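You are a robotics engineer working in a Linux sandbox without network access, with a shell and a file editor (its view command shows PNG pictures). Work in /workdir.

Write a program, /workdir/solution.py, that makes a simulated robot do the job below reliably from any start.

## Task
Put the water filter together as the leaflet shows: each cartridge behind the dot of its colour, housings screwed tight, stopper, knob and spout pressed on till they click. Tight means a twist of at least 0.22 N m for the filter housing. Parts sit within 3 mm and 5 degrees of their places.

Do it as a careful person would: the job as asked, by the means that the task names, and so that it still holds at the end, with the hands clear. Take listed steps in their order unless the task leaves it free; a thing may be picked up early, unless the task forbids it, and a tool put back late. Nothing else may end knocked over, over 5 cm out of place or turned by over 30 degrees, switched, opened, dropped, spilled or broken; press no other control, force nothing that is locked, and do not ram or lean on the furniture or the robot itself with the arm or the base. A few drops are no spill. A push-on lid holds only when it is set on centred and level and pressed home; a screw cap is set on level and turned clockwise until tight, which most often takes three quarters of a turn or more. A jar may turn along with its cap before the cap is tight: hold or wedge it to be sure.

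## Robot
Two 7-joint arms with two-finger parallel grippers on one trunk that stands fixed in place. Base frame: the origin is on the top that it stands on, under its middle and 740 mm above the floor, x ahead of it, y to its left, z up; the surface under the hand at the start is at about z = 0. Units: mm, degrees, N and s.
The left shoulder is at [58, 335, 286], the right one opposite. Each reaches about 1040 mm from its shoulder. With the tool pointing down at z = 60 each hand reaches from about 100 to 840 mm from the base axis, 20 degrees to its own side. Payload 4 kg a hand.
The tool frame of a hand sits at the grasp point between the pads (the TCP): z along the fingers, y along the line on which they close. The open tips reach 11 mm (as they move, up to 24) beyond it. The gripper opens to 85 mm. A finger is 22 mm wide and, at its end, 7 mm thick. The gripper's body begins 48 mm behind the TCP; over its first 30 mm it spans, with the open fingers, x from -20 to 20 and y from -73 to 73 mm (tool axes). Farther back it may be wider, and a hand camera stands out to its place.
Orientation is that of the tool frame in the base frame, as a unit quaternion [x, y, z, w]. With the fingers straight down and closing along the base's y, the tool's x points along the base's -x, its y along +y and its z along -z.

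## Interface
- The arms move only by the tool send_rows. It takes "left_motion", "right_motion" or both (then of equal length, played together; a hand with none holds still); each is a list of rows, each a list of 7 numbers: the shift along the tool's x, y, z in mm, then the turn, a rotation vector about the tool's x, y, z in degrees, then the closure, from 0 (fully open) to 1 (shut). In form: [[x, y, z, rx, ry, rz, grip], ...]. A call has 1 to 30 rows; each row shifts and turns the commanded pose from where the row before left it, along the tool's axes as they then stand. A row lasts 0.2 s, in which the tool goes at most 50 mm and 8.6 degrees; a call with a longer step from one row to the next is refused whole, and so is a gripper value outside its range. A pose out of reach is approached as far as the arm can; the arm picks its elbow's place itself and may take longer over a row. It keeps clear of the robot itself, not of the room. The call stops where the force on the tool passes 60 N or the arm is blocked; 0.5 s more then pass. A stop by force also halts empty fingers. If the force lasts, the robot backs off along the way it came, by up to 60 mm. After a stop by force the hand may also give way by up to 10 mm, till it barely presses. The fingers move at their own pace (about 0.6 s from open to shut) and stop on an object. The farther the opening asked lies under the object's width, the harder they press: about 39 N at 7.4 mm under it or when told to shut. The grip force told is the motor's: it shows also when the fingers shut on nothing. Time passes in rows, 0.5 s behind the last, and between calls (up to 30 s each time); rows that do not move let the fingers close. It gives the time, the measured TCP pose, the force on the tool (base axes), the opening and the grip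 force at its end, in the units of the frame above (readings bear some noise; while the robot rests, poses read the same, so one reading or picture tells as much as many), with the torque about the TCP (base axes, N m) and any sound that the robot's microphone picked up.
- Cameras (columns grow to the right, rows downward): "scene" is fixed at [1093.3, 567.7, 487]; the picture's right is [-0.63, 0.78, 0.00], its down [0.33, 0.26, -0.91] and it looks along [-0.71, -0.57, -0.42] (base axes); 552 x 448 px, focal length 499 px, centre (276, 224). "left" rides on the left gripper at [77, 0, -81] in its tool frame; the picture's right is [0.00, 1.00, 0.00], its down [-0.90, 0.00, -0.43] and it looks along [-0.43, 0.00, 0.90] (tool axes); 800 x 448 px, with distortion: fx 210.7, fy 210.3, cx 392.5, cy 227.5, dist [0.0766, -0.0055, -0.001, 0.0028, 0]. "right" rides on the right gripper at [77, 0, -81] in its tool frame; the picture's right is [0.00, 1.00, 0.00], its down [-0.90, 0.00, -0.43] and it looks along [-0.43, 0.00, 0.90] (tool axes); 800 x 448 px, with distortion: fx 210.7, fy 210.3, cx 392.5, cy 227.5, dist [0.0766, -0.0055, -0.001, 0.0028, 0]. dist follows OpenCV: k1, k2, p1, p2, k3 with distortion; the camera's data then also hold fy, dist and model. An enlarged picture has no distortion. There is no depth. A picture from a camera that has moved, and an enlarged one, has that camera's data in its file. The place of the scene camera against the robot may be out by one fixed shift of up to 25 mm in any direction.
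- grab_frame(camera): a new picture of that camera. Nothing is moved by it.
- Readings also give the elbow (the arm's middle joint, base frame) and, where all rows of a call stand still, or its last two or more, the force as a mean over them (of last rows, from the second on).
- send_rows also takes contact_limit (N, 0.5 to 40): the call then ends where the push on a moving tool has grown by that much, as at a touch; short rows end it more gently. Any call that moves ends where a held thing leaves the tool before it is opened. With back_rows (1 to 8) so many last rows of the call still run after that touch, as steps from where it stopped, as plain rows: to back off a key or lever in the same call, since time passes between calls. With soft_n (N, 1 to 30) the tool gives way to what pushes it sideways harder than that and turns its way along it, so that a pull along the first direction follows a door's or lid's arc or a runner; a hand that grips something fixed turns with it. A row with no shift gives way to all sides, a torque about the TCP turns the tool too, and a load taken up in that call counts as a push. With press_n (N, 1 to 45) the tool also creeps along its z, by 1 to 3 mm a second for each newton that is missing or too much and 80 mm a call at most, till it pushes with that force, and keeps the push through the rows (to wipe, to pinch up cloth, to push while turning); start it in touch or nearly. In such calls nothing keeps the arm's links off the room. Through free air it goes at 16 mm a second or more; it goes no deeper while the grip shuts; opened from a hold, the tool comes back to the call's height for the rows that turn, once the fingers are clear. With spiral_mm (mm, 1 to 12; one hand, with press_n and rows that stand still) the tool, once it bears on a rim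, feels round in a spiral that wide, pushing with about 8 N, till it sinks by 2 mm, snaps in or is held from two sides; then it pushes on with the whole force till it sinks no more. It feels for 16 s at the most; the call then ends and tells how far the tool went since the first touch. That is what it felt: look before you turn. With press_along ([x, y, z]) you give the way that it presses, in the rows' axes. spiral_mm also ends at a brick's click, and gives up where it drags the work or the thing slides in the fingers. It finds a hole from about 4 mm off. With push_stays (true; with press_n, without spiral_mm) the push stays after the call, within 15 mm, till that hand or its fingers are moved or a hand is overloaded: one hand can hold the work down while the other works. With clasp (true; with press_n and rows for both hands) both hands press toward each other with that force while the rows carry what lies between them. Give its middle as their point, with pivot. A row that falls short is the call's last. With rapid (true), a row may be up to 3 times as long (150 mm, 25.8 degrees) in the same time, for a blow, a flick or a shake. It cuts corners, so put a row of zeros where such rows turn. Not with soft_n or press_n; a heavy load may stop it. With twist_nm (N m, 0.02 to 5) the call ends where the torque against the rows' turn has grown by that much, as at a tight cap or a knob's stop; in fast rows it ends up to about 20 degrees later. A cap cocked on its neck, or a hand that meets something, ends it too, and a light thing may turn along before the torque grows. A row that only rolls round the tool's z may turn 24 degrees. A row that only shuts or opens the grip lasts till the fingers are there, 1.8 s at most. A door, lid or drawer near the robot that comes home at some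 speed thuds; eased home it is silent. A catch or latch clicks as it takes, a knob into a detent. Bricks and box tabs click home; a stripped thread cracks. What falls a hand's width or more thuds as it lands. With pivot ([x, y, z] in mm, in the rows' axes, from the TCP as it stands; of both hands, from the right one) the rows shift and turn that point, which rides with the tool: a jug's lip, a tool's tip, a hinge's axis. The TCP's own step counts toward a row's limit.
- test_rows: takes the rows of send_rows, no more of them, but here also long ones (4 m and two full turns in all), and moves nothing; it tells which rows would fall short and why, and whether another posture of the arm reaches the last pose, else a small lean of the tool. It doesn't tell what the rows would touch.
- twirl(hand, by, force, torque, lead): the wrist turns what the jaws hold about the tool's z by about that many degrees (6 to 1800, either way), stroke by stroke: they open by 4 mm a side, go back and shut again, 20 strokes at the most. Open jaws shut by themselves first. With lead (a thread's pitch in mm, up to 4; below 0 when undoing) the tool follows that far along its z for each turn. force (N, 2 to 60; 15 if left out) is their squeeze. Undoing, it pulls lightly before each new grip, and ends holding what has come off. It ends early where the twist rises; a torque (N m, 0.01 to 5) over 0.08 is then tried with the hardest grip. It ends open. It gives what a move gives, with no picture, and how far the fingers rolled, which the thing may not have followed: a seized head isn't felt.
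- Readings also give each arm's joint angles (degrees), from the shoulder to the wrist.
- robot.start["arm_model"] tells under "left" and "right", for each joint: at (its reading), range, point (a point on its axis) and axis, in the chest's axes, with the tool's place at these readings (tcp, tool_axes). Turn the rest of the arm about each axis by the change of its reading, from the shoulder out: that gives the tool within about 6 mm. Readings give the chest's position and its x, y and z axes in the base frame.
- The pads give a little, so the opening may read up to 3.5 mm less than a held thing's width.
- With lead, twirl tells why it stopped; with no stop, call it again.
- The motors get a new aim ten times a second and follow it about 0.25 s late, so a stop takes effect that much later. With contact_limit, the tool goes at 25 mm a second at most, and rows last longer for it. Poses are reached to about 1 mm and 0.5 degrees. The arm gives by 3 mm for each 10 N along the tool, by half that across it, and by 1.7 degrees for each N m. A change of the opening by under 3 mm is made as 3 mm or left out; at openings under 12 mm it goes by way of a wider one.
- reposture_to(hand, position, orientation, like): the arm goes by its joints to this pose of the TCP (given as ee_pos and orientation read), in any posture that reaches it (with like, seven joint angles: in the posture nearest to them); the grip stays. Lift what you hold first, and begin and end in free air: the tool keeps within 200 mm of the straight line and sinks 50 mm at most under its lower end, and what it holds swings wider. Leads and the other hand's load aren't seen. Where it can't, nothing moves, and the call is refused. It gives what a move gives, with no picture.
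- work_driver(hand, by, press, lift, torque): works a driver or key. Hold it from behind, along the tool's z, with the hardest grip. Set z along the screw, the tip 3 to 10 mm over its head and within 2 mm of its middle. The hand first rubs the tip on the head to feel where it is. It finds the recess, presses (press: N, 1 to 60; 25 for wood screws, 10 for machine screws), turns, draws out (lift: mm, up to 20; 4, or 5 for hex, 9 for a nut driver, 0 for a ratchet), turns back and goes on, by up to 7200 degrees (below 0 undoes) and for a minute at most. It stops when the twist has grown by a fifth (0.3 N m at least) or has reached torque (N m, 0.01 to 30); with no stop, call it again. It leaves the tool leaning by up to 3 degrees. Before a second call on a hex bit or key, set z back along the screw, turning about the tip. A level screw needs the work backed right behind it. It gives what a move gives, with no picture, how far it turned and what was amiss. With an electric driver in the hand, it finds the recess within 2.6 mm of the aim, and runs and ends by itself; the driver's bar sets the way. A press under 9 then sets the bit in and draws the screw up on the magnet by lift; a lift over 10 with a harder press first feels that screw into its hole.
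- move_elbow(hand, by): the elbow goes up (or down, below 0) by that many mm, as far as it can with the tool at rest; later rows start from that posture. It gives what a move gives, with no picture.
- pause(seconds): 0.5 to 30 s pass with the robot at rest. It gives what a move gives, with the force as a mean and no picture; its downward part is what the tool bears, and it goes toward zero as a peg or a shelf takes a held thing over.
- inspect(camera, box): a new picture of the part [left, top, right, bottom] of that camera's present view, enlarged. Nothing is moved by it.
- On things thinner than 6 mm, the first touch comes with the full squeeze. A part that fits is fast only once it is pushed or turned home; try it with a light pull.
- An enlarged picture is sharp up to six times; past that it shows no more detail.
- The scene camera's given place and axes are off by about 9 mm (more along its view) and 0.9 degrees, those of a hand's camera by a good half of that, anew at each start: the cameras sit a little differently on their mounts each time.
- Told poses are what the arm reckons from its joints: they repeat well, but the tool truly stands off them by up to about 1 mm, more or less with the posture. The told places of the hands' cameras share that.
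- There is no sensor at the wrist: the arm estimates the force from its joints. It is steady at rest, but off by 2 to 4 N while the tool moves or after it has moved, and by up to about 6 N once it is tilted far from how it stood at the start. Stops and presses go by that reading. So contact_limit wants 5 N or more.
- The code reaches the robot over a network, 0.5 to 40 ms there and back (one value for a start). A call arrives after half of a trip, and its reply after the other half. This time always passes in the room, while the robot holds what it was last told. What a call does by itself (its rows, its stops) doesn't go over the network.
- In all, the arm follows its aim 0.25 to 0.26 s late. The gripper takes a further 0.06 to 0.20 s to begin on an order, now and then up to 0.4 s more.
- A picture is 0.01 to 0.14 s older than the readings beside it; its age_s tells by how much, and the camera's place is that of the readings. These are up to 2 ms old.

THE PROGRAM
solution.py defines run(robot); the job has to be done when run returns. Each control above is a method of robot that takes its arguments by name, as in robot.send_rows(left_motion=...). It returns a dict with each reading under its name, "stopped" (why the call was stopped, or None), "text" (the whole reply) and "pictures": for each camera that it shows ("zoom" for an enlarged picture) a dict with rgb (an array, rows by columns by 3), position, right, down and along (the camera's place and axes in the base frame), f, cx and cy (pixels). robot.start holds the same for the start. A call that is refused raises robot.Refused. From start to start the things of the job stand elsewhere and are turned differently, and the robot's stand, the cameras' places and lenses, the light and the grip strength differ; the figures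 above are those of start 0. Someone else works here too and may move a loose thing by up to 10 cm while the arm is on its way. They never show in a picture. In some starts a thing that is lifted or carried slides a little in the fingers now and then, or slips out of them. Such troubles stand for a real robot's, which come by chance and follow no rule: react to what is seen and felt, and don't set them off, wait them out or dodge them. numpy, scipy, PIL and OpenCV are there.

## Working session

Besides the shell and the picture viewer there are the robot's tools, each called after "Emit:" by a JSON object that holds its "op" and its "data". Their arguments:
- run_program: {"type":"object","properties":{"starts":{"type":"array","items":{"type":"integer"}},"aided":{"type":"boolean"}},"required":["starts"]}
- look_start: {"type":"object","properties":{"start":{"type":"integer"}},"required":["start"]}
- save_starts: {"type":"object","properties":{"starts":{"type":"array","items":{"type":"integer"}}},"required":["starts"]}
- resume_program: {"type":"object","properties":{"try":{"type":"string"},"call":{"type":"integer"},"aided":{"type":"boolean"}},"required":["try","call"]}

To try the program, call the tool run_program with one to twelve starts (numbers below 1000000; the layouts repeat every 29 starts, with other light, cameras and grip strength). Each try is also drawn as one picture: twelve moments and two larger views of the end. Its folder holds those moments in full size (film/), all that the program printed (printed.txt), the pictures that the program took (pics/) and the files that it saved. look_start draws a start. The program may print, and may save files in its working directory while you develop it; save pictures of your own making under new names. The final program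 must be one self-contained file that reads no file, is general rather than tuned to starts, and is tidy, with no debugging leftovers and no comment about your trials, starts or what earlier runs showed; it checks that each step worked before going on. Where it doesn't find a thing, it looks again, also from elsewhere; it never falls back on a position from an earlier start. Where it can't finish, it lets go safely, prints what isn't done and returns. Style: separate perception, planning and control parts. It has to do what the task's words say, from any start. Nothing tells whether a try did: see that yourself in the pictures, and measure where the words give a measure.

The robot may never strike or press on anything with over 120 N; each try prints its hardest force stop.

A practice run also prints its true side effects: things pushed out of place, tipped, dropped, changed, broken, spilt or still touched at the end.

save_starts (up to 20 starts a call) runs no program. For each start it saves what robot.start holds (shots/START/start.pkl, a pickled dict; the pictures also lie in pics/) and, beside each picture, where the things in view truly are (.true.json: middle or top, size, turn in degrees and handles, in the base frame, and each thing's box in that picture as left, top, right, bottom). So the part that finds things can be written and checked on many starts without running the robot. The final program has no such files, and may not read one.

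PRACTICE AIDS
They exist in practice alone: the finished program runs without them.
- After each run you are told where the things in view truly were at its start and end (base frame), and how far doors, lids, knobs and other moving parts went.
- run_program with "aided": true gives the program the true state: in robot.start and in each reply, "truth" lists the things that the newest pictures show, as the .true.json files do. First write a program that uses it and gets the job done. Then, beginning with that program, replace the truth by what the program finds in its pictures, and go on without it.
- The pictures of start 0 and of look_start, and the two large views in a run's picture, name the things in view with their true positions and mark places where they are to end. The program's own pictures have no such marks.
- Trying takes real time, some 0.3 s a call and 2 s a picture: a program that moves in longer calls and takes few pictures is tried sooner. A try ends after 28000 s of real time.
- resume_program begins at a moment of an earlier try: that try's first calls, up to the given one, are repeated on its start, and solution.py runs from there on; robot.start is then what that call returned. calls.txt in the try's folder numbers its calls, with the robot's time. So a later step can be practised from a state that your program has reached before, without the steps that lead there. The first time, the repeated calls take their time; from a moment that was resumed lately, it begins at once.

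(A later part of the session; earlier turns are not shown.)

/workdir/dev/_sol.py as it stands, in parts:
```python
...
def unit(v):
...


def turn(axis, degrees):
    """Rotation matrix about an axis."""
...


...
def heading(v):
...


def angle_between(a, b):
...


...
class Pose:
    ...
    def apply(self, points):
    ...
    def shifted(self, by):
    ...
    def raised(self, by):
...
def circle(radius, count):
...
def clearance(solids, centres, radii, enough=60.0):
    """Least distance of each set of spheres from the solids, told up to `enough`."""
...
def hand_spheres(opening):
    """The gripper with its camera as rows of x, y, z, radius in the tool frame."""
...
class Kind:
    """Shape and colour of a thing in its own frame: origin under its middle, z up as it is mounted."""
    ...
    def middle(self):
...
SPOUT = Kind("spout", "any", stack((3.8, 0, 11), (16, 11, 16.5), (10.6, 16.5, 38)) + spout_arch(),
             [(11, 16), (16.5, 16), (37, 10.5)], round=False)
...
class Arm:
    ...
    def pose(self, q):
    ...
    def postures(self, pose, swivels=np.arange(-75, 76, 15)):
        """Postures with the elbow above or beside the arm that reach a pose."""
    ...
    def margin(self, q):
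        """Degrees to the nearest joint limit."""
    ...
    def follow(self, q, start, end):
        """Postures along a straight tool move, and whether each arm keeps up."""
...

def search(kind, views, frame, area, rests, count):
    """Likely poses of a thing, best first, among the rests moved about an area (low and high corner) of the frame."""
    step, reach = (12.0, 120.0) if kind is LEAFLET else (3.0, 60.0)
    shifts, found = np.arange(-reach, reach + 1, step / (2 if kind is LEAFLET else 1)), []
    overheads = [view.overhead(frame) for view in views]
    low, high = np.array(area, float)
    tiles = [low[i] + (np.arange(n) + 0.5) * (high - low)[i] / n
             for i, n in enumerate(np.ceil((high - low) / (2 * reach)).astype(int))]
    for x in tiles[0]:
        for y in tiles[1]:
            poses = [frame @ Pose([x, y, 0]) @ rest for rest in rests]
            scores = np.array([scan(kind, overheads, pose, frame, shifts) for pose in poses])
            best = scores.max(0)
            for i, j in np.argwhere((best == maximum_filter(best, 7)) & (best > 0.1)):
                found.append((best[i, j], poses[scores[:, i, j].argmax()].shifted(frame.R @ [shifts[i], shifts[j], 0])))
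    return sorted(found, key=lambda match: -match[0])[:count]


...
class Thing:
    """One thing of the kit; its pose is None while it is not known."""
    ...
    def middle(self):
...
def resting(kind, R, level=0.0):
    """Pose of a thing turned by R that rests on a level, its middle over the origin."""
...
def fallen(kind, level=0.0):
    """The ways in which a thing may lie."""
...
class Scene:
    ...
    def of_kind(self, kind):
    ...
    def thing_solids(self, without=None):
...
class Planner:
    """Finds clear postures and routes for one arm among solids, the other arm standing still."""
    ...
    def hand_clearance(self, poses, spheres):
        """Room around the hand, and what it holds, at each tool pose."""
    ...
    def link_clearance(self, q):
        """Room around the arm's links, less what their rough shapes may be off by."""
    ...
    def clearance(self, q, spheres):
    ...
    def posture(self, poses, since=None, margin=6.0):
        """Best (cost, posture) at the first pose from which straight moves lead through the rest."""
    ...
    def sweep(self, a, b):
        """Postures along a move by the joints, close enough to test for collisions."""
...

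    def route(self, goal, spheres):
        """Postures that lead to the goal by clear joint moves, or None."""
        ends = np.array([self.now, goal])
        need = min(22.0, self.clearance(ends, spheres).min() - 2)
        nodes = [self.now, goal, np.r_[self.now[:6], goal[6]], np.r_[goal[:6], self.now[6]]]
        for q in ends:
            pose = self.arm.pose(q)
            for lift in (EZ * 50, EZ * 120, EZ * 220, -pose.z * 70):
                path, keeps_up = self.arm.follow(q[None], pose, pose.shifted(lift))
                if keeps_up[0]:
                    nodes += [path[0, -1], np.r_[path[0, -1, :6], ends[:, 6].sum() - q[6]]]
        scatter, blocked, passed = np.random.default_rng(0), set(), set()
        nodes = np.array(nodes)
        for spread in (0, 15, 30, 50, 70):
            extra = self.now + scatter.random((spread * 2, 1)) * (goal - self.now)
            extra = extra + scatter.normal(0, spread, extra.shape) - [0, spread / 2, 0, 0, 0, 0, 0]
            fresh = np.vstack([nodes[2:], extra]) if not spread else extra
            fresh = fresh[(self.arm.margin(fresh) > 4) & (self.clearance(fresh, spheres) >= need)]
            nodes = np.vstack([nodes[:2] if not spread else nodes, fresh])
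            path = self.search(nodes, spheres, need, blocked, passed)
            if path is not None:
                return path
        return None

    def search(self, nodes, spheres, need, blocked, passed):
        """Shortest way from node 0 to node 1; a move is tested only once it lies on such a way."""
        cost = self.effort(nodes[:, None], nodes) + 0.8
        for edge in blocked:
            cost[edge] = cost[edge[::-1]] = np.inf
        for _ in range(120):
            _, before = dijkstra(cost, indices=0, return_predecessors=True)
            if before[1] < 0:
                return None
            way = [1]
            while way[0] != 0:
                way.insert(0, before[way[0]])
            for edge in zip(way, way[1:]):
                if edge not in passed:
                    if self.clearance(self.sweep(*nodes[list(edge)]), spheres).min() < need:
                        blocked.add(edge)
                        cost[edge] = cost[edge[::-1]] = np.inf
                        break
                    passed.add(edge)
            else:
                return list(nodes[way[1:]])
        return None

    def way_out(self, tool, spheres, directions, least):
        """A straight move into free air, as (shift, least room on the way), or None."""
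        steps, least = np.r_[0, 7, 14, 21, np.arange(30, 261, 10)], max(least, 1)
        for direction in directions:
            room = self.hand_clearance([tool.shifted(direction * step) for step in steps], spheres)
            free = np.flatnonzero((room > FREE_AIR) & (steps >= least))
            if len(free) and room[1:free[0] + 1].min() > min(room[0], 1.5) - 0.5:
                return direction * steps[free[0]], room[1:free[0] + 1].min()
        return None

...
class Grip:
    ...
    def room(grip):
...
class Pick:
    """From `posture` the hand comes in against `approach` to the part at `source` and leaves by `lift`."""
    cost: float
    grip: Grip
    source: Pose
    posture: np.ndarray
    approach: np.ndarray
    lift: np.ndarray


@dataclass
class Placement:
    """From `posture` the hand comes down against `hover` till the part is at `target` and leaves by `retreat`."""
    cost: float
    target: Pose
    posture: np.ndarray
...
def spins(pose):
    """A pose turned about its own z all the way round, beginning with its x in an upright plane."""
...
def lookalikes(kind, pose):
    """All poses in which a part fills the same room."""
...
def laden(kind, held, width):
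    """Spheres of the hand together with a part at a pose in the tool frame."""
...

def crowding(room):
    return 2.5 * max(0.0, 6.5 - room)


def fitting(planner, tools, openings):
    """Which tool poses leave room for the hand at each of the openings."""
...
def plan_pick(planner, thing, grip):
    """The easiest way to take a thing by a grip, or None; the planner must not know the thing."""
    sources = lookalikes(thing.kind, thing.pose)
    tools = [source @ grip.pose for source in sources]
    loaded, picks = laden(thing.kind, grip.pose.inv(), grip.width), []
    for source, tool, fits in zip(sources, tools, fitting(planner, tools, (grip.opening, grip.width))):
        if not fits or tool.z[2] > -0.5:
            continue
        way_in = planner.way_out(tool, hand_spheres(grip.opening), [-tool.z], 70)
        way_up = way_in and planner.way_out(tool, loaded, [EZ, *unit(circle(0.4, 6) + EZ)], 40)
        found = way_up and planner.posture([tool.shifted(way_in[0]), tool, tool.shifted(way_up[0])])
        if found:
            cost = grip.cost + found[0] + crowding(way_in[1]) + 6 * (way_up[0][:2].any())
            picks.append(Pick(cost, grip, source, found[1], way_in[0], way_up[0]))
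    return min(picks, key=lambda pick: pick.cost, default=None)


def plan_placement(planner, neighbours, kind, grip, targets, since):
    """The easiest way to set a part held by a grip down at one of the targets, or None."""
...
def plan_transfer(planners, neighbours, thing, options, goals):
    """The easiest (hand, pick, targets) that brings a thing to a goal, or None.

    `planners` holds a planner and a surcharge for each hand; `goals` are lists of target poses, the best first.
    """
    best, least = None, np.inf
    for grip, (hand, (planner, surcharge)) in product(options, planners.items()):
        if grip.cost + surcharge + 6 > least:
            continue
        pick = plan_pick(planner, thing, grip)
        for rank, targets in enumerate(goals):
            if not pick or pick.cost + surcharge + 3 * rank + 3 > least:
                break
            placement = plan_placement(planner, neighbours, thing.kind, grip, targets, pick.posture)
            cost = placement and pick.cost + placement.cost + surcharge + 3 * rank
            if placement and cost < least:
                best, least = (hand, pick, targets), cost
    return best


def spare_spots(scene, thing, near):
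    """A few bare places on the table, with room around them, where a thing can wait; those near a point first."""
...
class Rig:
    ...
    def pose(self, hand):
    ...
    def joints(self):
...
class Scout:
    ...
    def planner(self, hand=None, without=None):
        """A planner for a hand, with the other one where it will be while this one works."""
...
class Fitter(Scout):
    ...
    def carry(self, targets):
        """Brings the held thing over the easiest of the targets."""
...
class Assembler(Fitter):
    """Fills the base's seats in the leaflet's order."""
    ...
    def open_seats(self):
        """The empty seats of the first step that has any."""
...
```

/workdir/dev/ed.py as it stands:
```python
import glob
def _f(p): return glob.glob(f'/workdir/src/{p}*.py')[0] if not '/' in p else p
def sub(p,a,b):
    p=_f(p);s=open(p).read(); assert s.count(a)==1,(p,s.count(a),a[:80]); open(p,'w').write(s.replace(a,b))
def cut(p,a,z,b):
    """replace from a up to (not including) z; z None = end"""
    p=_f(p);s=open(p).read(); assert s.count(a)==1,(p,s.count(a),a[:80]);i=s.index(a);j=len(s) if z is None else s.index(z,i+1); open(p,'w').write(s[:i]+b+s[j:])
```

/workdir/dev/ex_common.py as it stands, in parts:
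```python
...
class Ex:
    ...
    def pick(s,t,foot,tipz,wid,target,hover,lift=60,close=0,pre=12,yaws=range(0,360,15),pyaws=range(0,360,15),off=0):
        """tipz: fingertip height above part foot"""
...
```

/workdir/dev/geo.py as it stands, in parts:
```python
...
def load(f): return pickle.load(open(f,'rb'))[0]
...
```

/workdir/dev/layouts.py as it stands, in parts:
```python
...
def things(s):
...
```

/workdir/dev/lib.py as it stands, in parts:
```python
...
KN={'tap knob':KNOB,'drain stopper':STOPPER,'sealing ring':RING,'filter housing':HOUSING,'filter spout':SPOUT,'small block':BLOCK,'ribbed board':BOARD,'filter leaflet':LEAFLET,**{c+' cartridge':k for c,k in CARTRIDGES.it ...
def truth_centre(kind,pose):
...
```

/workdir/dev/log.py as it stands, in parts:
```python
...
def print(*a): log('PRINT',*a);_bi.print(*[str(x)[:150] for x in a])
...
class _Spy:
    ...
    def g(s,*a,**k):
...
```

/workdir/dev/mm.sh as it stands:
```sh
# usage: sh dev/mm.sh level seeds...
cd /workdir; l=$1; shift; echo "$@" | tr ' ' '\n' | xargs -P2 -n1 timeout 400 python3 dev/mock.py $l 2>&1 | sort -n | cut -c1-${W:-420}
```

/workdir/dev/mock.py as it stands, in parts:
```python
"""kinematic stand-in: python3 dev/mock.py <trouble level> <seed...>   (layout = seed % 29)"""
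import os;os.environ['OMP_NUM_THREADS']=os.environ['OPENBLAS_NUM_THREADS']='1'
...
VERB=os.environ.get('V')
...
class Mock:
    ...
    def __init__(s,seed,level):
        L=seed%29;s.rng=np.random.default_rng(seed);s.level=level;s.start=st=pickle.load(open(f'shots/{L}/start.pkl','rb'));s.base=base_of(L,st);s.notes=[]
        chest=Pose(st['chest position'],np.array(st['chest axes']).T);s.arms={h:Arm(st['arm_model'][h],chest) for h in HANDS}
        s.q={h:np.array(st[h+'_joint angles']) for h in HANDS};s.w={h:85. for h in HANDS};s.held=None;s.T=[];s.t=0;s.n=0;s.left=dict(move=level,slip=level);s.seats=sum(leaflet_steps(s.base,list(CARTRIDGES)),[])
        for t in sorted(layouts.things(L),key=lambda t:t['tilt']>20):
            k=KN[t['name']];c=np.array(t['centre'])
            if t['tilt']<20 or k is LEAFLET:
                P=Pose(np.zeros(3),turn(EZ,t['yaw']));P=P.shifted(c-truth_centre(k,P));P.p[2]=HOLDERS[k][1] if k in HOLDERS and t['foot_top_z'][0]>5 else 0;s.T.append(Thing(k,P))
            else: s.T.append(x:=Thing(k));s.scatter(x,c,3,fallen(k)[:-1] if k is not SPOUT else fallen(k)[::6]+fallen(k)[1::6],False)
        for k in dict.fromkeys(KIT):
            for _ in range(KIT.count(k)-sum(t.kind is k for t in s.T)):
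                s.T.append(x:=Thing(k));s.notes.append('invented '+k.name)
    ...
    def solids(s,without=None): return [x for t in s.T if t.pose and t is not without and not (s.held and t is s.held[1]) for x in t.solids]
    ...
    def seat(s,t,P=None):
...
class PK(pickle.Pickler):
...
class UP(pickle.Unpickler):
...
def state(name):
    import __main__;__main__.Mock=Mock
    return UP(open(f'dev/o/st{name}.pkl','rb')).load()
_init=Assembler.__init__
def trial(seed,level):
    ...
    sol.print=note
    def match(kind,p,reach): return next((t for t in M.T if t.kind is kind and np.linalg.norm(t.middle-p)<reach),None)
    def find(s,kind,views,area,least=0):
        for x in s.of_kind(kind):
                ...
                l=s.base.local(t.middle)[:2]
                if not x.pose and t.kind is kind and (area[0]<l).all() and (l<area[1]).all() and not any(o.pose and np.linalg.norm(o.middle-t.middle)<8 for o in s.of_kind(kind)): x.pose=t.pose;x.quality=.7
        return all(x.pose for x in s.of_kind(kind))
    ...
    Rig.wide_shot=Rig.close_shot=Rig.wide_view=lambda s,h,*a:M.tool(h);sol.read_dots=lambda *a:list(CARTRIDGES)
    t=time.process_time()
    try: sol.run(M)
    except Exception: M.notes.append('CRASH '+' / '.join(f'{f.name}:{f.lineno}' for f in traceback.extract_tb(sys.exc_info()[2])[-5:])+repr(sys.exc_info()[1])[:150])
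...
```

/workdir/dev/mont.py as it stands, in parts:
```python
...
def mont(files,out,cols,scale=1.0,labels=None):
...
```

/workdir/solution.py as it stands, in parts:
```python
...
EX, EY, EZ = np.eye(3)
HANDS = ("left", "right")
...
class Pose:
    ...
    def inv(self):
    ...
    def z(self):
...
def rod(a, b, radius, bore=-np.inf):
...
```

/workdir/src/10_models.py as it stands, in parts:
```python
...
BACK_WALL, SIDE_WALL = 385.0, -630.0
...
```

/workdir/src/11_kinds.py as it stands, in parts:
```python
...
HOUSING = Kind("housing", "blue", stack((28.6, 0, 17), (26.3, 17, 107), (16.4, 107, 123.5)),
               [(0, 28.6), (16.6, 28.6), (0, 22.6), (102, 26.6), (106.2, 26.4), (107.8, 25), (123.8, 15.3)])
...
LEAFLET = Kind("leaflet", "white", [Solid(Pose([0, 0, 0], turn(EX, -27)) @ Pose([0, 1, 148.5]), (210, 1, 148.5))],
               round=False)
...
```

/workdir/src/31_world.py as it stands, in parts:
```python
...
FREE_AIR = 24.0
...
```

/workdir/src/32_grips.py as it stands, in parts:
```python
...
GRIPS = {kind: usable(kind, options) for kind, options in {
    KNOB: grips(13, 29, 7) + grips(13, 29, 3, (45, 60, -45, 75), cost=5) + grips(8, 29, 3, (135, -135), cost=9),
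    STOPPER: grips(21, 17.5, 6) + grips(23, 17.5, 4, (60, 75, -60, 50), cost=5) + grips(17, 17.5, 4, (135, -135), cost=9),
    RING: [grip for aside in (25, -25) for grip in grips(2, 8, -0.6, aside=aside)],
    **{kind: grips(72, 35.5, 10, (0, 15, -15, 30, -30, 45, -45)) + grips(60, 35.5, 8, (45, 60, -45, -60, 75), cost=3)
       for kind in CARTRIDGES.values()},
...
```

```bash
cd /workdir && cat > dev/dbg.py <<'EOF'
import sys;sys.path.insert(0,'/workdir/dev')
from mock import *
import collections
def why_pick(A,thing,hand,grips=None):
    P=A.planner(hand,thing)
    for grip in grips or GRIPS[thing.kind]:
        src=lookalikes(thing.kind,thing.pose);tools=[s@grip.pose for s in src];loaded=laden(thing.kind,grip.pose.inv(),grip.width);c=collections.Counter()
        for tool,f in zip(tools,fitting(P,tools,(grip.opening,grip.width))):
            if tool.z[2]>-.5: c['steep']+=1;continue
            if not f: c['fit']+=1;continue
            wi=P.way_out(tool,hand_spheres(grip.opening),[-tool.z],70)
            if not wi: c['in']+=1;continue
            wu=P.way_out(tool,loaded,[EZ,*unit(circle(0.4,6)+EZ)],40)
            if not wu: c['up']+=1;continue
            if not len(P.arm.postures(tool)): c['reach']+=1;continue
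            c['OK' if P.posture([tool.shifted(wi[0]),tool,tool.shifted(wu[0])]) else 'posture']+=1
        c.pop('steep',0)
        if c and grip.opening>grip.width+10: print(hand,'grip',grip.pose.p.round(),grip.pose.z.round(1),dict(c))
def top(A,name='dev/o/m.png',extra=()):
    im=np.full((560,640,3),255,np.uint8);f=lambda p:np.c_[(p[...,0]+150)*.5,(560-p[...,1])*.5].astype(np.int32)
    for s in A.scene.solids()[3:]+[rod(a.shoulder*[1,1,0],a.shoulder,56) for a in A.rig.arms.values()]:
        k=Kind('','',[s]);cv2.polylines(im,[cv2.convexHull(f(k.hull))],True,(0,0,0),1)
    for a,b in(([-2000,BACK_WALL],[2000,BACK_WALL]),([SIDE_WALL,-2000],[SIDE_WALL,2000])): cv2.polylines(im,[f(A.scene.base.apply([[*a,0],[*b,0]]))],False,(0,0,255),1)
    return im
if __name__=='__main__':
    ims=[]
    for n in sys.argv[1:]:
        A=state(n);seat=min(A.open_seats(),key=lambda s:-s.attempts);print('==',n,seat.name,A.hand,{h:q.round().tolist() for h,q in A.rig.joints().items()},'tool',A.tool.p,A.tool.z);ims.append(top(A))
        if A.hold:
            h=A.hold;P=A.planner(without=h.thing);sp=laden(h.thing.kind,h.pose,h.grip.width);print('held clearance',P.clearance(P.now[None],sp),P.link_clearance(P.now[None]),h.grip.pose.z);continue
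        for t in A.scene.of_kind(seat.kind):
            if not t.mounted:
                print(t.middle,t.pose.z)
                for hand in HANDS: why_pick(A,t,hand)
    mont(ims,'dev/o/m.png',3,.7)
EOF
python3 dev/dbg.py 0_0 2_0 4_0 6_0 9_0 12_0 | awk '/grip/{c[$1]++; if (k++>200) next} {print}' | grep -v "{'fit': [0-9]*}" | cut -c1-200 | head -70
```

```text
== 0_0 black cartridge left {'left': [34.0, 32.0, -3.0, 94.0, 12.0, 24.0, -16.0], 'right': [0.0, -25.0, 0.0, 50.0, 0.0, 105.0, 57.0]} tool [578.99 -29.21 189.11] [ 0.43 -0.25 -0.87]
[ 598. -168.   44.] [0. 0. 1.]
== 2_0 housing behind the orange dot right {'left': [0.0, -25.0, 0.0, 50.0, 0.0, 105.0, 141.0], 'right': [73.0, 19.0, -1.0, 128.0, 2.0, 33.0, 59.0]} tool [149.86 -38.76 109.18] [ 0.01 -0.01 -1.  ]
held clearance [26.26] [50.] [-1.  0. -0.]
== 4_0 housing behind the orange dot right {'left': [0.0, -25.0, 0.0, 50.0, 0.0, 105.0, 138.0], 'right': [31.0, 35.0, -0.0, 70.0, 0.0, 76.0, -16.0]} tool [525.46 -49.88 245.75] [ 0.  0. -1.]
[  71.08 -128.88   27.78] [-0.97 -0.26 -0.02]
left grip [ 5.  0. 88.] [-0.6  0.  -0.8] {'OK': 3, 'fit': 2}
left grip [ 6.  0. 87.] [-0.8  0.  -0.6] {'OK': 3, 'fit': 4}
left grip [-5.  0. 88.] [ 0.6  0.  -0.8] {'fit': 2, 'OK': 3}
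left grip [ 7.  0. 86.] [-0.9  0.  -0.5] {'OK': 3, 'fit': 4}
left grip [-6.  0. 87.] [ 0.8  0.  -0.6] {'fit': 4, 'OK': 3}
left grip [-7.  0. 86.] [ 0.9  0.  -0.5] {'fit': 4, 'in': 1, 'OK': 2}
left grip [ 8.  0. 84.] [-1.   0.  -0.3] {'OK': 1, 'in': 2, 'fit': 4}
left grip [ 8.  0. 82.] [-1.  0. -0.] {'OK': 1, 'in': 2, 'fit': 4}
left grip [ 7.  0. 59.] [-0.9  0.  -0.5] {'OK': 2, 'fit': 4, 'in': 1}
left grip [-6.  0. 60.] [ 0.8  0.  -0.6] {'fit': 4, 'OK': 3}
left grip [-7.  0. 59.] [ 0.9  0.  -0.5] {'fit': 4, 'in': 2, 'OK': 1}
left grip [ 8.  0. 57.] [-1.   0.  -0.3] {'OK': 1, 'in': 2, 'fit': 4}
left grip [ 8.  0. 55.] [-1.  0. -0.] {'OK': 1, 'in': 2, 'fit': 4}
left grip [ 6.  0. 35.] [-0.8  0.   0.6] {'OK': 3, 'fit': 4}
left grip [-6.  0. 35.] [0.8 0.  0.6] {'fit': 4, 'OK': 3}
right grip [ 5.  0. 88.] [-0.6  0.  -0.8] {'OK': 2, 'fit': 2, 'posture': 1}
right grip [ 6.  0. 87.] [-0.8  0.  -0.6] {'posture': 1, 'OK': 1, 'fit': 4, 'reach': 1}
right grip [-5.  0. 88.] [ 0.6  0.  -0.8] {'fit': 2, 'posture': 1, 'OK': 2}
right grip [ 7.  0. 86.] [-0.9  0.  -0.5] {'reach': 2, 'OK': 1, 'fit': 4}
right grip [-6.  0. 87.] [ 0.8  0.  -0.6] {'fit': 4, 'reach': 1, 'posture': 1, 'OK': 1}
right grip [-7.  0. 86.] [ 0.9  0.  -0.5] {'fit': 4, 'reach': 2, 'OK': 1}
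right grip [ 8.  0. 84.] [-1.   0.  -0.3] {'reach': 1, 'in': 2, 'fit': 4}
right grip [ 8.  0. 82.] [-1.  0. -0.] {'reach': 1, 'in': 2, 'fit': 4}
right grip [ 7.  0. 59.] [-0.9  0.  -0.5] {'reach': 2, 'OK': 1, 'fit': 4}
right grip [-6.  0. 60.] [ 0.8  0.  -0.6] {'fit': 4, 'reach': 1, 'posture': 1, 'OK': 1}
right grip [-7.  0. 59.] [ 0.9  0.  -0.5] {'fit': 4, 'reach': 2, 'in': 1}
right grip [ 8.  0. 57.] [-1.   0.  -0.3] {'reach': 1, 'in': 2, 'fit': 4}
right grip [ 8.  0. 55.] [-1.  0. -0.] {'reach': 1, 'in': 2, 'fit': 4}
right grip [ 6.  0. 35.] [-0.8  0.   0.6] {'OK': 3, 'fit': 4}
right grip [-6.  0. 35.] [0.8 0.  0.6] {'fit': 4, 'OK': 3}
== 6_0 housing behind the orange dot right {'left': [0.0, -25.0, 0.0, 50.0, 0.0, 105.0, 146.0], 'right': [33.0, 34.0, 4.0, 70.0, -2.0, 76.0, 136.0]} tool [524.86 -49.96 245.41] [-0. -0. -1.]
[100.87 -31.14  27.78] [-0.5   0.87 -0.02]
left grip [ 6.  0. 35.] [-0.8  0.   0.6] {'up': 3, 'fit': 4}
left grip [-6.  0. 35.] [0.8 0.  0.6] {'fit': 4, 'up': 3}
right grip [ 6.  0. 35.] [-0.8  0.   0.6] {'up': 3, 'fit': 4}
right grip [-6.  0. 35.] [0.8 0.  0.6] {'fit': 4, 'up': 3}
== 9_0 housing behind the orange dot right {'left': [0.0, -25.0, 0.0, 50.0, 0.0, 105.0, 17.0], 'right': [43.0, 35.0, 23.0, 70.0, -13.0, 77.0, 84.0]} tool [525.1  -50.37 245.53] [ 0. -0. -1.]
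[113.44  42.53  27.78] [-0.87 -0.5  -0.02]
left grip [ 6.  0. 35.] [-0.8  0.   0.6] {'up': 3, 'fit': 4}
left grip [-6.  0. 35.] [0.8 0.  0.6] {'fit': 6, 'up': 1}
right grip [ 6.  0. 35.] [-0.8  0.   0.6] {'up': 3, 'fit': 4}
right grip [-6.  0. 35.] [0.8 0.  0.6] {'fit': 6, 'up': 1}
== 12_0 spout right {'left': [0.0, -25.0, 0.0, 50.0, 0.0, 105.0, -76.0], 'right': [47.0, 25.0, 15.0, 87.0, -7.0, 69.0, 105.0]} tool [435.01 -50.01 245.9 ] [-0. -0. -1.]
[330.45 155.21  12.26] [-0.1   0.99 -0.1 ]
```

View /workdir/dev/o/m.png

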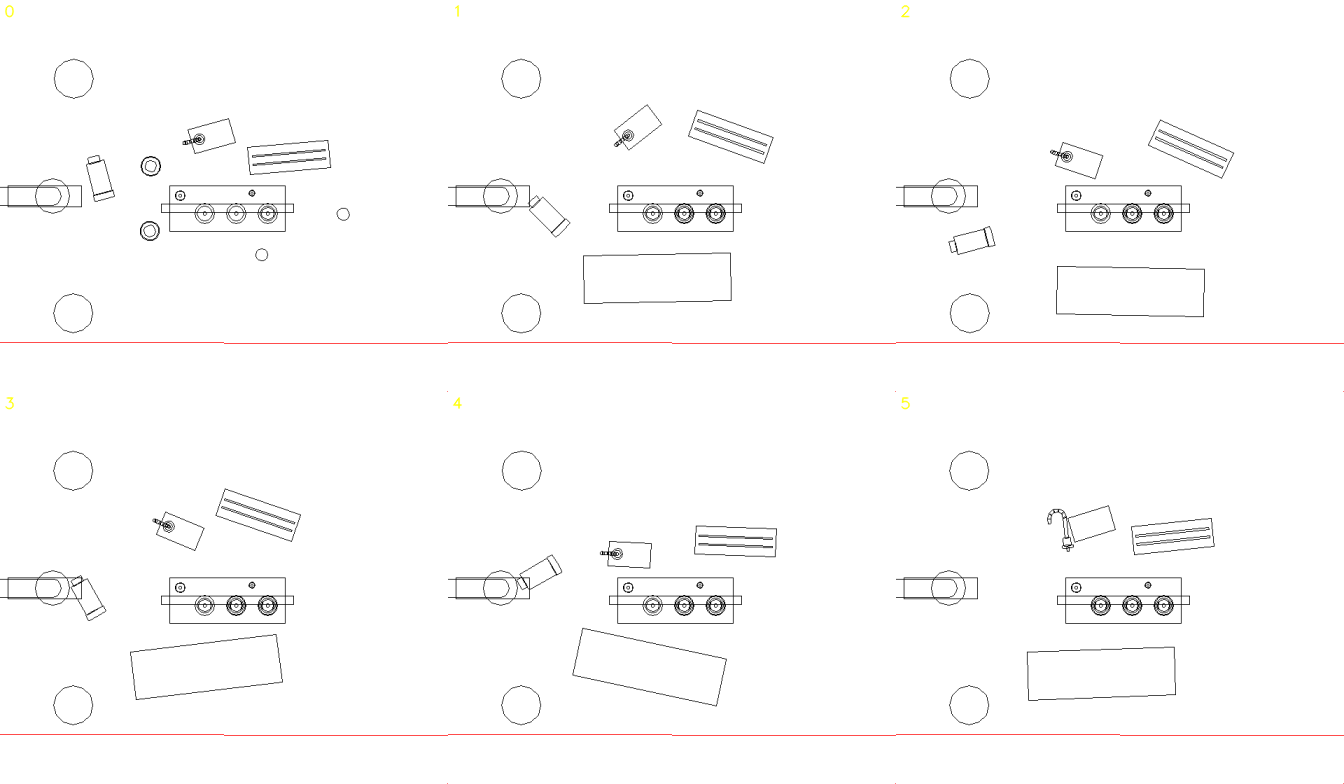

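```bash
cd /workdir && cat > dev/t18.py <<'EOF'
import sys;sys.path.insert(0,'dev')
from lib import *
import layouts
for f in sorted(glob.glob('runs/01[2-7]_start*/world.pkl')):
    L=int(f.split('start')[1].split('/')[0])%29;W=pickle.load(open(f,'rb'));out=[]
    for t in layouts.things(L):
        if t['tilt']>20 and 'leaf' not in t['name']:
            k=KN[t['name']];P=min([Pose(*p) for n,p in W['things'] if n==k.name and p],key=lambda P:np.linalg.norm(truth_centre(k,P)-t['centre']),default=None)
            if P: out.append(f"{k.name[:5]} {t['tilt']} {(heading(P.z)-t['yaw'])%360:.0f}"+(f" x{(heading(P.R[:,0])-t['yaw'])%360:.0f} xz{P.R[2,0]:.1f} z{t['centre'][2]}" if k is SPOUT else ''))
    print(L,out,end='; ')
EOF
python3 dev/t18.py; cat > dev/t19.py <<'EOF'
import sys;sys.path.insert(0,'dev')
from dbg import *
A=state('2_0');h=A.hold;P=A.planner(without=h.thing);sp=laden(h.thing.kind,h.pose,h.grip.width)
_r=Planner.route
def r(s,goal,sp):
    print('goal',goal.round(),s.arm.pose(goal).p,s.arm.pose(goal).z,s.clearance(np.array([s.now,goal]),sp));t=time.time();x=_r(s,goal,sp);print(None if x is None else np.round(x),time.time()-t)
    pose=s.arm.pose(s.now)
    for l in (EZ*50,EZ*120,EZ*220,[100,0,100]):
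        q=s.arm.follow(s.now[None],pose,pose.shifted(l));print(l,q[1],s.clearance(q[0][0],sp),s.arm.margin(q[0][0,-1]))
    raise SystemExit
Planner.route=r
A.carry([Pose(spot)@rest for spot in spare_spots(A.scene,h.thing,h.source.p)[:1] for rest in spins(Pose(np.zeros(3)))])
EOF
echo; python3 dev/t19.py;  sed -i "s/^A=state.*/A=state('4_0')/; s/^A.carry.*/A.regrip([t for t in A.scene.of_kind(HOUSING) if not t.mounted])/" dev/t19.py; python3 dev/t19.py
```

```text
Traceback (most recent call last):
  File "/workdir/dev/t18.py", line 8, in <module>
    k=KN[t['name']];P=min([Pose(*p) for n,p in W['things'] if n==k.name and p],key=lambda P:np.linalg.norm(truth_centre(k,P)-t['centre']),default=None)
                                               ~^^^^^^^^^^
KeyError: 'things'
Traceback (most recent call last):
  File "/workdir/dev/t19.py", line 12, in <module>
    A.carry([Pose(spot)@rest for spot in spare_spots(A.scene,h.thing,h.source.p)[:1] for rest in spins(Pose(np.zeros(3)))])
    ~~~~~~~^^^^^^^^^^^^^^^^^^^^^^^^^^^^^^^^^^^^^^^^^^^^^^^^^^^^^^^^^^^^^^^^^^^^^^^^^^^^^^^^^^^^^^^^^^^^^^^^^^^^^^^^^^^^^^^^
  File "/workdir/dev/_sol.py", line 1769, in carry
    placement = plan_placement(planner, self.scene.thing_solids(hold.thing), kind, hold.grip, targets, planner.now)
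  File "/workdir/dev/_sol.py", line 1269, in plan_placement
    for target, tool, fits in zip(targets, tools, fitting(planner, tools, (grip.width + 9, grip.width))):
                                                  ~~~~~~~^^^^^^^^^^^^^^^^^^^^^^^^^^^^^^^^^^^^^^^^^^^^^^
  File "/workdir/dev/_sol.py", line 1245, in fitting
    return np.all([planner.hand_clearance(tools, hand_spheres(opening)) > 0.3 for opening in openings], 0)
                   ~~~~~~~~~~~~~~~~~~~~~~^^^^^^^^^^^^^^^^^^^^^^^^^^^^^^
  File "/workdir/dev/_sol.py", line 1024, in hand_clearance
    centres = np.stack([pose.apply(spheres[:, :3]) for pose in poses])
ValueError: need at least one array to stack
Traceback (most recent call last):
  File "/workdir/dev/t19.py", line 12, in <module>
    A.regrip([t for t in A.scene.of_kind(HOUSING) if not t.mounted])
    ~~~~~~~~^^^^^^^^^^^^^^^^^^^^^^^^^^^^^^^^^^^^^^^^^^^^^^^^^^^^^^^^
  File "/workdir/dev/_sol.py", line 1957, in regrip
    raise Trouble(f"no way to take the {things[0].kind.name}")
sol.Trouble: no way to take the housing
```

```bash
cd /workdir && PYTHONPATH=dev python3 - <<'EOF'
from ed import *
M='dev/mock.py'
sub(M,"    return UP(open(f'dev/o/st{name}.pkl','rb')).load()\n","    A=UP(open(f'dev/o/st{name}.pkl','rb')).load();install(A.rig.robot);return A\n")
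s=open(M).read();i=s.index("    def match(kind,p,reach)");j=s.index("    t=time.process_time()\n    try")
body=s[i:j];s=s[:i]+"    install(M)\n"+s[j:];s=s.replace("_init=Assembler.__init__","def install(M):\n"+body+"_init=Assembler.__init__")
s=s.replace("if not x.pose and t.kind is kind and (area[0]<l).all() and (l<area[1]).all()","if not x.pose and t.kind is kind and (kind is LEAFLET or (area[0]<l).all() and (l<area[1]).all())")
open(M,'w').write(s)
EOF
sed -i "s/01\[2-7\]_start/01[3-7]_start/" dev/t18.py; python3 -c "
import pickle;print(pickle.load(open('runs/012_start31/world.pkl','rb')).keys())"; python3 dev/t18.py; echo; python3 dev/t19.py; sed -i "s/^A=state.*/A=state('2_0');h=A.hold/; s/^A.regrip.*/A.carry(sum([[Pose(spot)@rest for rest in spins(Pose(np.zeros(3)))] for spot in spare_spots(A.scene,h.thing,h.source.p)[:1]],[]))/" dev/t19.py; python3 dev/t19.py; grep -E "leaflet" dev/layouts.txt | awk '{print $3,$4,$9}' | tr '\n' ' '
```

```text
dict_keys(['base', 'T', 'start'])
2 ['housi 91 360']; 5 ['housi 91 359', 'housi 91 0']; 0 ['housi 91 0']; 2 ['housi 91 0']; 5 ['housi 91 359', 'housi 91 0']; 10 ['housi 91 359', 'spout 96 269 x359 xz-0.0 z11.0']; 0 ['housi 91 0']; 2 ['housi 91 0']; 5 ['housi 91 360', 'housi 91 0']; 10 ['housi 91 360', 'spout 96 269 x359 xz-0.0 z11.0']; 
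goal [151.  47.  -0. 122.  29.  62.  25.] [ -16.31 -138.87   74.36] [ 0.8   0.04 -0.6 ] [48.   34.34]
None 3.6311182975769043
[ 0.  0. 50.] [ True] [48. 48.] 32.945432601122846
[  0.   0. 120.] [ True] [48. 48. 48. 48. 48.] 20.091759715347166
[  0.   0. 220.] [ True] [48. 48. 48. 48. 48. 48. 48. 48. 48.] -8.069353065755763
[100, 0, 100] [ True] [48. 48. 48. 48. 48. 48.] 3.607192826498647
[473.0, -309.0, -180.0 [451.0, -265.0, -170.0 [448.0, -263.0, -179.0 [437.0, -132.0, -129.0 [519.0, -301.0, 179.0 [545.0, -20.0, -89.0 [443.0, -254.0, -173.0 [483.0, -257.0, 169.0 [505.0, -287.0, 173.0 [420.0, -254.0, 168.0 [487.0, -261.0, 167.0 [441.0, -235.0, 176.0 [438.0, -273.0, -178.0 [533.0, -128.0, -91.0 [498.0, -300.0, 176.0 [409.0, -283.0, -169.0 [368.0, -247.0, 170.0 [456.0, -142.0, -145.0 [463.0, -315.0, -180.0 [470.0, -156.0, -139.0 [455.0, -276.0, -167.0 [527.0, -108.0, -141.0 [572.0, -113.0, -101.0 [426.0, -284.0, -171.0 [414.0, -249.0, 171.0 [448.0, -161.0, -135.0 [426.0, -277.0, 174.0 [427.0, -250.0, 173.0 [534.0, -58.0, -143.0 Traceback (most recent call last):
  File "/workdir/dev/t19.py", line 12, in <module>
    A.carry(sum([[Pose(spot)@rest for rest in spins(Pose(np.zeros(3)))] for spot in spare_spots(A.scene,h.thing,h.source.p)[:1]],[]))
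    ~~~~~~~^^^^^^^^^^^^^^^^^^^^^^^^^^^^^^^^^^^^^^^^^^^^^^^^^^^^^^^^^^^^^^^^^^^^^^^^^^^^^^^^^^^^^^^^^^^^^^^^^^^^^^^^^^^^^^^^^^^^^^^^^^
  File "/workdir/dev/_sol.py", line 1771, in carry
    raise Trouble(f"no way to set the {kind.name} down there")
sol.Trouble: no way to set the housing down there
```

```bash
cd /workdir && python3 - <<'EOF'
import sys;sys.path.insert(0,'dev')
from lib import *
import layouts
W=pickle.load(open('runs/012_start40/world.pkl','rb'));print(str(W['T'])[:300])
for L in range(29):
    T=layouts.things(L);print(L,len(T),[(t['name'][7:10],t['centre'],t['tilt'],t['yaw']) for t in T if t['tilt']>3 and 'hous' not in t['name']],end=' ')
EOF
ls runs/012_start40 | head -40 | tr '\n' ' '; cat dev/t12.py | head -20
```

```text
calls.txt film film.png pics printed.txt solution.py import sys;sys.path.insert(0,'dev')
from lib import *
import os
ims=[]
for s in (45,41,56):
    d=f'runs/012_start{s}';W=pickle.load(open(d+'/world.pkl','rb'));B=Pose(*W['base']);T=W['T']['filter spout'][0]
    t=W['T']['small block'][0];bl=Thing(BLOCK,flat_pose(*t['centre'][:2],t['yaw']));solids=room_solids(B)+bl.solids
    f=f'dev/o/sp{s}.pkl'
    if not os.path.exists(f):
        vs=[loadv(f) for f in sorted(glob.glob(d+'/wide*.pkl'))];c=B.local(T['centre'])[:2]
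        P=detect(SPOUT,vs,B,[c-59,c+59],fallen(SPOUT),solids)[0].pose;pickle.dump((P.p,P.R),open(f,'wb'))
    P=Pose(*pickle.load(open(f,'rb')))
    cv=[loadv(d+'/filter_spout_0_%d'%i) for i in(0,1)]
    P,q=fit(SPOUT,cv,P,*freedom(SPOUT,P,3),solids,fine=.25)
    print(s,q,truth_centre(SPOUT,P)-T['centre'],T['tilt'],angle_between(P.z,EZ))
    v=cv[0];print(unit(P.local(v.pose.p)-[20,0,70]))
    v2=replace(v,rgb=draw(v,SPOUT,P,bgr(v.rgb,1))[...,::-1].astype(np.float32))
    ims.append(gridplan(v2,P@Pose([0,0,0],turn(EX,90)),(-24,56),(-5,130),.18,1000))
mont(ims[:4],'dev/o/m.png',3,1)Traceback (most recent call last):
  File "<stdin>", line 4, in <module>
FileNotFoundError: [Errno 2] No such file or directory: 'runs/012_start40/world.pkl'
```

```bash
cd /workdir && ls runs/*/world.pkl | tr '\n' ' '; ls dev/o/sp*; python3 - <<'EOF'
import sys;sys.path.insert(0,'dev')
from lib import *
import layouts
for L in range(29):
    T=layouts.things(L);print(L,len(T),[(t['name'][7:10],t['centre'],t['tilt'],t['yaw']) for t in T if t['tilt']>3 and 'hous' not in t['name']] or '',end='; ')
for s in (45,41,56):
    p,R=pickle.load(open(f'dev/o/sp{s}.pkl','rb'));print(s%29,p,R[2],heading(R[:,0]),heading(R[:,2]))
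EOF
cat runs/012_start40/printed.txt | head
```

```text
runs/012_start31/world.pkl runs/012_start37/world.pkl runs/012_start41/world.pkl runs/012_start42/world.pkl runs/012_start43/world.pkl runs/012_start45/world.pkl runs/012_start51/world.pkl runs/012_start56/world.pkl runs/013_start60/world.pkl runs/013_start63/world.pkl runs/016_start58/world.pkl runs/016_start60/world.pkl runs/016_start63/world.pkl runs/016_start68/world.pkl runs/017_start58/world.pkl runs/017_start60/world.pkl runs/017_start63/world.pkl runs/017_start68/world.pkl dev/o/sp41.pkl
dev/o/sp45.pkl
dev/o/sp56.pkl
0 15 ; 1 14 ; 2 15 ; 3 15 ; 4 15 ; 5 15 ; 6 15 ; 7 15 ; 8 15 ; 9 15 ; 10 15 [('spo', [299.0, 159.0, 11.0], 96, 175.0)]; 11 15 [('spo', [334.0, 86.0, 21.0], 98, 42.0)]; 12 15 [('spo', [332.0, 155.0, 19.0], 98, 39.0)]; 13 15 ; 14 15 ; 15 14 ; 16 15 [('spo', [333.0, 202.0, 11.0], 96, -174.0)]; 17 15 ; 18 14 ; 19 15 ; 20 15 ; 21 15 ; 22 12 ; 23 15 ; 24 15 ; 25 15 ; 26 15 ; 27 15 [('spo', [365.0, 177.0, 19.0], 98, 17.0)]; 28 15 ; 16 [356.19 140.97  17.52] [ 0.01  0.99 -0.11] -174.83382287052652 95.26312845400234
12 [276.95 189.26  16.46] [ 0.5   0.86 -0.11] 40.586477826644426 -45.68023068601518
27 [328.71 230.43  17.27] [ 0.48  0.87 -0.12] 16.373008083695954 -69.89960323715208
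Traceback (most recent call last):
  File "solution.py", line 826, in run
    e.calibrate(['right','left']);e.h='left'
    ~~~~~~~~~~~^^^^^^^^^^^^^^^^^^
  File "solution.py", line 762, in calibrate
    q,c=s.best(h,c,hand_spheres(85),10);used.append(heading(c[0].R[:,0])-180);s.travel(h,q)
```

```bash
cd /workdir && PYTHONPATH=dev python3 - <<'EOF'
from ed import *
M='dev/mock.py'
sub(M,"            else: s.T.append(x:=Thing(k));s.scatter","""            elif seed<58:
                R=fallen(k)[0].R if k is HOUSING else pickle.load(open('dev/o/sp45.pkl' if t['tilt']<97 else 'dev/o/sp41.pkl','rb'))[1]
                P=resting(k,turn(EZ,t['yaw']-heading(R[:,2 if k is HOUSING else 0]))@R);s.T.append(Thing(k,P.shifted((c-truth_centre(k,P))*[1,1,0])))
            else: s.T.append(x:=Thing(k));s.scatter""")
cut('31','    def route(self, goal, spheres):','    def search(','''    def waypoints(self, ends):
        """Postures that tend to lie on the way between two: lifted, drawn back, or folded high over the shoulder."""
        nodes = []
        for q in ends:
            pose = self.arm.pose(q)
            outward = unit(pose.p * [1, 1, 0])
            nodes += [q, np.array([q[0], 0, 0, 80, 0, 100, q[6]]), np.array([q[0], 5, 0, 15, 0, 90, q[6]])]
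            for shift in (EZ * 50, EZ * 120, EZ * 220, -pose.z * 70, (outward + EZ) * 90):
                path, keeps_up = self.arm.follow(q[None], pose, pose.shifted(shift))
                nodes += list(path[keeps_up, -1])
        return np.array([[*q[:6], roll] for q in nodes for roll in ends[:, 6]])

    def route(self, goal, spheres, start=None):
        """Postures that lead to the goal by clear joint moves, or None."""
        ends = np.array([self.now if start is None else start, goal])
        least = self.clearance(ends, spheres).min() - 2
        for need in sorted({min(22.0, least), min(11.0, least)}, reverse=True):
            chance, nodes, blocked, passed = np.random.default_rng(0), ends, set(), set()
            for spread in (None, 0, 15, 40):
                if spread:
                    fresh = nodes[chance.integers(len(nodes), size=50)] + chance.normal(0, spread, (50, 7))
                else:
                    fresh = ends[:0] if spread is None else self.waypoints(ends)
                if len(fresh):
                    nodes = np.vstack([nodes, fresh[(self.arm.margin(fresh) > 4)
                                                    & (self.clearance(fresh, spheres) >= need)]])
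                path = self.search(nodes, spheres, need, blocked, passed)
                if path is not None:
                    return path
        return None

''')
sub('31','''            for spread in (None, 0, 15, 40):
                if spread:
                    fresh = nodes[chance.integers(len(nodes), size=50)] + chance.normal(0, spread, (50, 7))
                else:
                    fresh = ends[:0] if spread is None else self.waypoints(ends)
                if len(fresh):
                    nodes = np.vstack([nodes, fresh[(self.arm.margin(fresh) > 4)
                                                    & (self.clearance(fresh, spheres) >= need)]])
                path = self.search(nodes, spheres, need, blocked, passed)
                if path is not None:
                    return path
''','''            for spread in (0, 15, 40, None):
                path = self.search(nodes, spheres, need, blocked, passed)
                if path or spread is None:
                    break
                fresh = chance.normal(chance.choice(nodes, 50), spread) if spread else self.waypoints(ends)
                nodes = np.vstack([nodes, fresh[(self.arm.margin(fresh) > 4) & (self.clearance(fresh, spheres) >= need)]])
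            if path:
                return path
''')
sub('31',"        for _ in range(120):\n","        for _ in range(80):\n")
sub('31','''                    if self.clearance(self.sweep(*nodes[list(edge)]), spheres).min() < need:
''','''                    sweep = self.sweep(*nodes[list(edge)])
                    if any(self.clearance(part, spheres).min() < need for part in (sweep[::6], sweep)):
''')
sub('31','''            free = np.flatnonzero((room > FREE_AIR) & (steps >= least))
''','''            free = np.flatnonzero((room > np.clip(room.max() - 3, FREE_AIR / 2, FREE_AIR)) & (steps >= least))
''')
sub('32',"[EZ, *unit(circle(0.4, 6) + EZ)], 40)","LIFTS, 40)")
sub('32',"def crowding(room):","LIFTS = unit(np.vstack([EZ, circle(0.4, 6) + EZ, circle(1.3, 8) + EZ, circle(4, 8) + EZ]))\n\n\ndef crowding(room):")
sub('32',"6 * (way_up[0][:2].any())","angle_between(way_up[0], EZ) / 4")
sub('32','''            if placement and cost < least:
''','''            if (placement and cost < least and planner.route(pick.posture, hand_spheres(grip.opening))
                    and planner.route(placement.posture, laden(thing.kind, grip.pose.inv(), grip.width),
                                      pick.lifted(planner.arm))):
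''')
sub('32','''    lift: np.ndarray

''','''    lift: np.ndarray

    def lifted(self, arm):
        """The posture in which the pick ends."""
        tool = self.source @ self.grip.pose
        return arm.follow(self.posture[None], tool.shifted(self.approach), tool.shifted(self.lift))[0][0, -1]

''')
EOF
sh dev/mm.sh 0 0 2 4 6 9 11 12 27 10
```

```text
0 OK 603s n317 cpu33 
2 OK 618s n322 cpu35 
4 OK 699s n364 cpu109 
6 OK 615s n321 cpu26 
9 OK 657s n341 cpu36 
10 OK 678s n347 cpu46 
11 FAIL 1020s n683 cpu119 
12 OK 619s n318 cpu33 
27 OK 631s n319 cpu32 
```

```bash
cd /workdir && PYTHONPATH=dev python3 - <<'EOF'
from ed import *
M='dev/mock.py'
sub(M,"_init=Assembler.__init__","""_plan=Assembler.plan
def plan(s,thing,*a,**k):
    t=time.process_time();r=_plan(s,thing,*a,**k);t=time.process_time()-t
    if VERB and (t>float(VERB) or not r or r[1].cost>20): print('  plan',thing.kind.name,thing.middle.round(),thing.pose.z.round(1),'->',r and f'{r[0]} cost {r[1].cost:.0f} grip {r[1].grip.pose.p.round()} {r[1].grip.pose.z.round(1)} q{r[1].posture.round()} to {r[2][0].p.round()} {r[2][0].z.round(1)}','cpu %.0f'%t)
    if not r and thing.kind is SPOUT and os.environ.get('SP'): PK(open(f'dev/o/stsp.pkl','wb')).dump(s)
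    return r
Assembler.plan=plan
_init=Assembler.__init__""")
EOF
(V=5 python3 dev/mock.py 0 4 > dev/o/a.txt &  SP=1 V=5 timeout 70 python3 -u dev/mock.py 0 11 > dev/o/b.txt; wait); cat dev/o/a.txt dev/o/b.txt | cut -c1-220 | head -30
```

```text
  plan housing [236. -63.  28.] [ 0.6  0.8 -0. ] -> None cpu 0
  plan housing [243.  28.  28.] [-0.9 -0.4 -0. ] -> None cpu 0
  plan housing [  79. -128.   28.] [-1.   0.1 -0. ] -> None cpu 0
  plan housing [243.  28.  28.] [-0.9 -0.4 -0. ] -> None cpu 0
  plan housing [  79. -128.   28.] [-1.   0.1 -0. ] -> None cpu 0
  plan housing [243.  28.  28.] [-0.9 -0.4 -0. ] -> left cost 18 grip [-6.  0. 87.] [ 0.8  0.  -0.6] q[  82.   50.  -20.   97.   41.   79. -144.] to [220.  15.   0.] [0. 0. 1.] cpu 11
  plan housing [  79. -128.   28.] [-1.   0.1 -0. ] -> None cpu 0
  plan housing [  79. -128.   28.] [-1.   0.1 -0. ] -> left cost 19 grip [ 7.  0. 86.] [-0.9  0.  -0.5] q[ 87.  63. -52.  79.  60.  97.  41.] to [ 190. -105.    0.] [0. 0. 1.] cpu 68
4 OK 699s n364 cpu111 
  plan housing [300. -73.  56.] [0. 0. 1.] -> None cpu 2
  plan housing [199. -17.  56.] [0. 0. 1.] -> None cpu 2
  plan housing [318.  14.  28.] [ 0.7 -0.7 -0. ] -> None cpu 0
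  plan housing [199. -17.  56.] [0. 0. 1.] -> None cpu 2
  plan housing [ 120. -105.   56.] [0. 0. 1.] -> None cpu 2
  plan housing [318.  14.  28.] [ 0.7 -0.7 -0. ] -> None cpu 0
  plan housing [180. -15.  56.] [0. 0. 1.] -> None cpu 2
  plan housing [ 120. -105.   56.] [0. 0. 1.] -> None cpu 2
  plan housing [318.  14.  28.] [ 0.7 -0.7 -0. ] -> None cpu 0
  plan housing [318.  14.  28.] [ 0.7 -0.7 -0. ] -> None cpu 0
  plan housing [240. -15.  56.] [0. 0. 1.] -> None cpu 2
  plan housing [240. -15.  56.] [0. 0. 1.] -> None cpu 2
  plan housing [240. -15.  56.] [0. 0. 1.] -> None cpu 2
  plan housing [240. -15.  56.] [0. 0. 1.] -> None cpu 2
```

```bash
cd /workdir && cat >> dev/dbg.py <<'EOF'
def why_place(A,thing,hand,grip,targets):
    P=A.planner(hand,thing);kind=thing.kind;nb=A.scene.thing_solids(thing);c=collections.Counter()
    tools=[t@grip.pose for t in targets];loaded=laden(kind,grip.pose.inv(),grip.width)
    for target,tool,f in zip(targets,tools,fitting(P,tools,(grip.width+9,grip.width))):
        if not f: c['fit']+=1;continue
        if clearance(nb,target.apply(kind.skin),0.)<-1: c['nb %.1f'%clearance(nb,target.apply(kind.skin),0.)]+=1;continue
        c['OK' if plan_placement(P,nb,kind,grip,[target],P.now) else 'other']+=1
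    print(hand,grip.pose.z.round(1),dict(c))
EOF
sed -i "s/if not r and thing.kind is SPOUT and os.environ.get('SP'): PK(open(f'dev\/o\/stsp.pkl','wb')).dump(s)/if not r and thing.kind.name==os.environ.get('SP') and thing.pose.z[2]>float(os.environ.get('Z',-2)): PK(open(f'dev\/o\/stsp.pkl','wb')).dump(s);raise SystemExit/" dev/mock.py; SP=housing Z=.9 python3 dev/mock.py 0 11; python3 - <<'EOF'
import sys;sys.path.insert(0,'dev')
from dbg import *
A=state('sp');seat=min(A.open_seats(),key=lambda s:-s.attempts);print(seat.name,A.scene.base.p,A.scene.of_kind(LEAFLET)[0].pose.p)
t=[t for t in A.scene.of_kind(HOUSING) if not t.mounted][0]
for h in HANDS: why_place(A,t,h,GRIPS[HOUSING][0],spins(seat.loose))
EOF
```

```text
housing behind the white dot [550. -35.   0.] [ 447.73 -138.74    0.  ]
left [ 0.  0. -1.] {'other': 24}
right [ 0.  0. -1.] {'other': 24}
```

```bash
cd /workdir && python3 - <<'EOF'
import sys;sys.path.insert(0,'dev')
from dbg import *
A=state('sp');seat=min(A.open_seats(),key=lambda s:-s.attempts)
t=[t for t in A.scene.of_kind(HOUSING) if not t.mounted][0];g=GRIPS[HOUSING][0]
for h in HANDS:
  P=A.planner(h,t);print(P.arm.upper,P.arm.fore,P.arm.hand)
  for T in spins(seat.loose)[::8]:
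    tool=T@g.pose;steps=np.arange(40,261,10);r=P.hand_clearance([tool.raised(s) for s in steps],laden(HOUSING,g.pose.inv(),g.width));print(tool.p,steps[(r>24).argmax()],[len(P.arm.postures(tool.raised(s))) for s in (0,60,100,120,130)],[P.arm.postures(tool.raised(s))[:1,3].round() for s in (0,60,100,120,130)])
EOF
```

```text
420.7737834224836 314.4090034504019 309.5003187948769
[665.   -50.   174.91] 120 [0, 0, 0, 0, 0] [array([], dtype=float64), array([], dtype=float64), array([], dtype=float64), array([], dtype=float64), array([], dtype=float64)]
[665.   -50.   174.91] 120 [0, 0, 0, 0, 0] [array([], dtype=float64), array([], dtype=float64), array([], dtype=float64), array([], dtype=float64), array([], dtype=float64)]
[665.   -50.   174.91] 120 [0, 0, 0, 0, 0] [array([], dtype=float64), array([], dtype=float64), array([], dtype=float64), array([], dtype=float64), array([], dtype=float64)]
420.77304266893395 314.36432221224504 309.50005733511125
[665.   -50.   174.91] 120 [39, 41, 41, 0, 0] [array([40.]), array([29.]), array([15.]), array([], dtype=float64), array([], dtype=float64)]
[665.   -50.   174.91] 120 [41, 41, 41, 0, 0] [array([40.]), array([29.]), array([15.]), array([], dtype=float64), array([], dtype=float64)]
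[665.   -50.   174.91] 120 [41, 41, 41, 0, 0] [array([40.]), array([29.]), array([15.]), array([], dtype=float64), array([], dtype=float64)]
```

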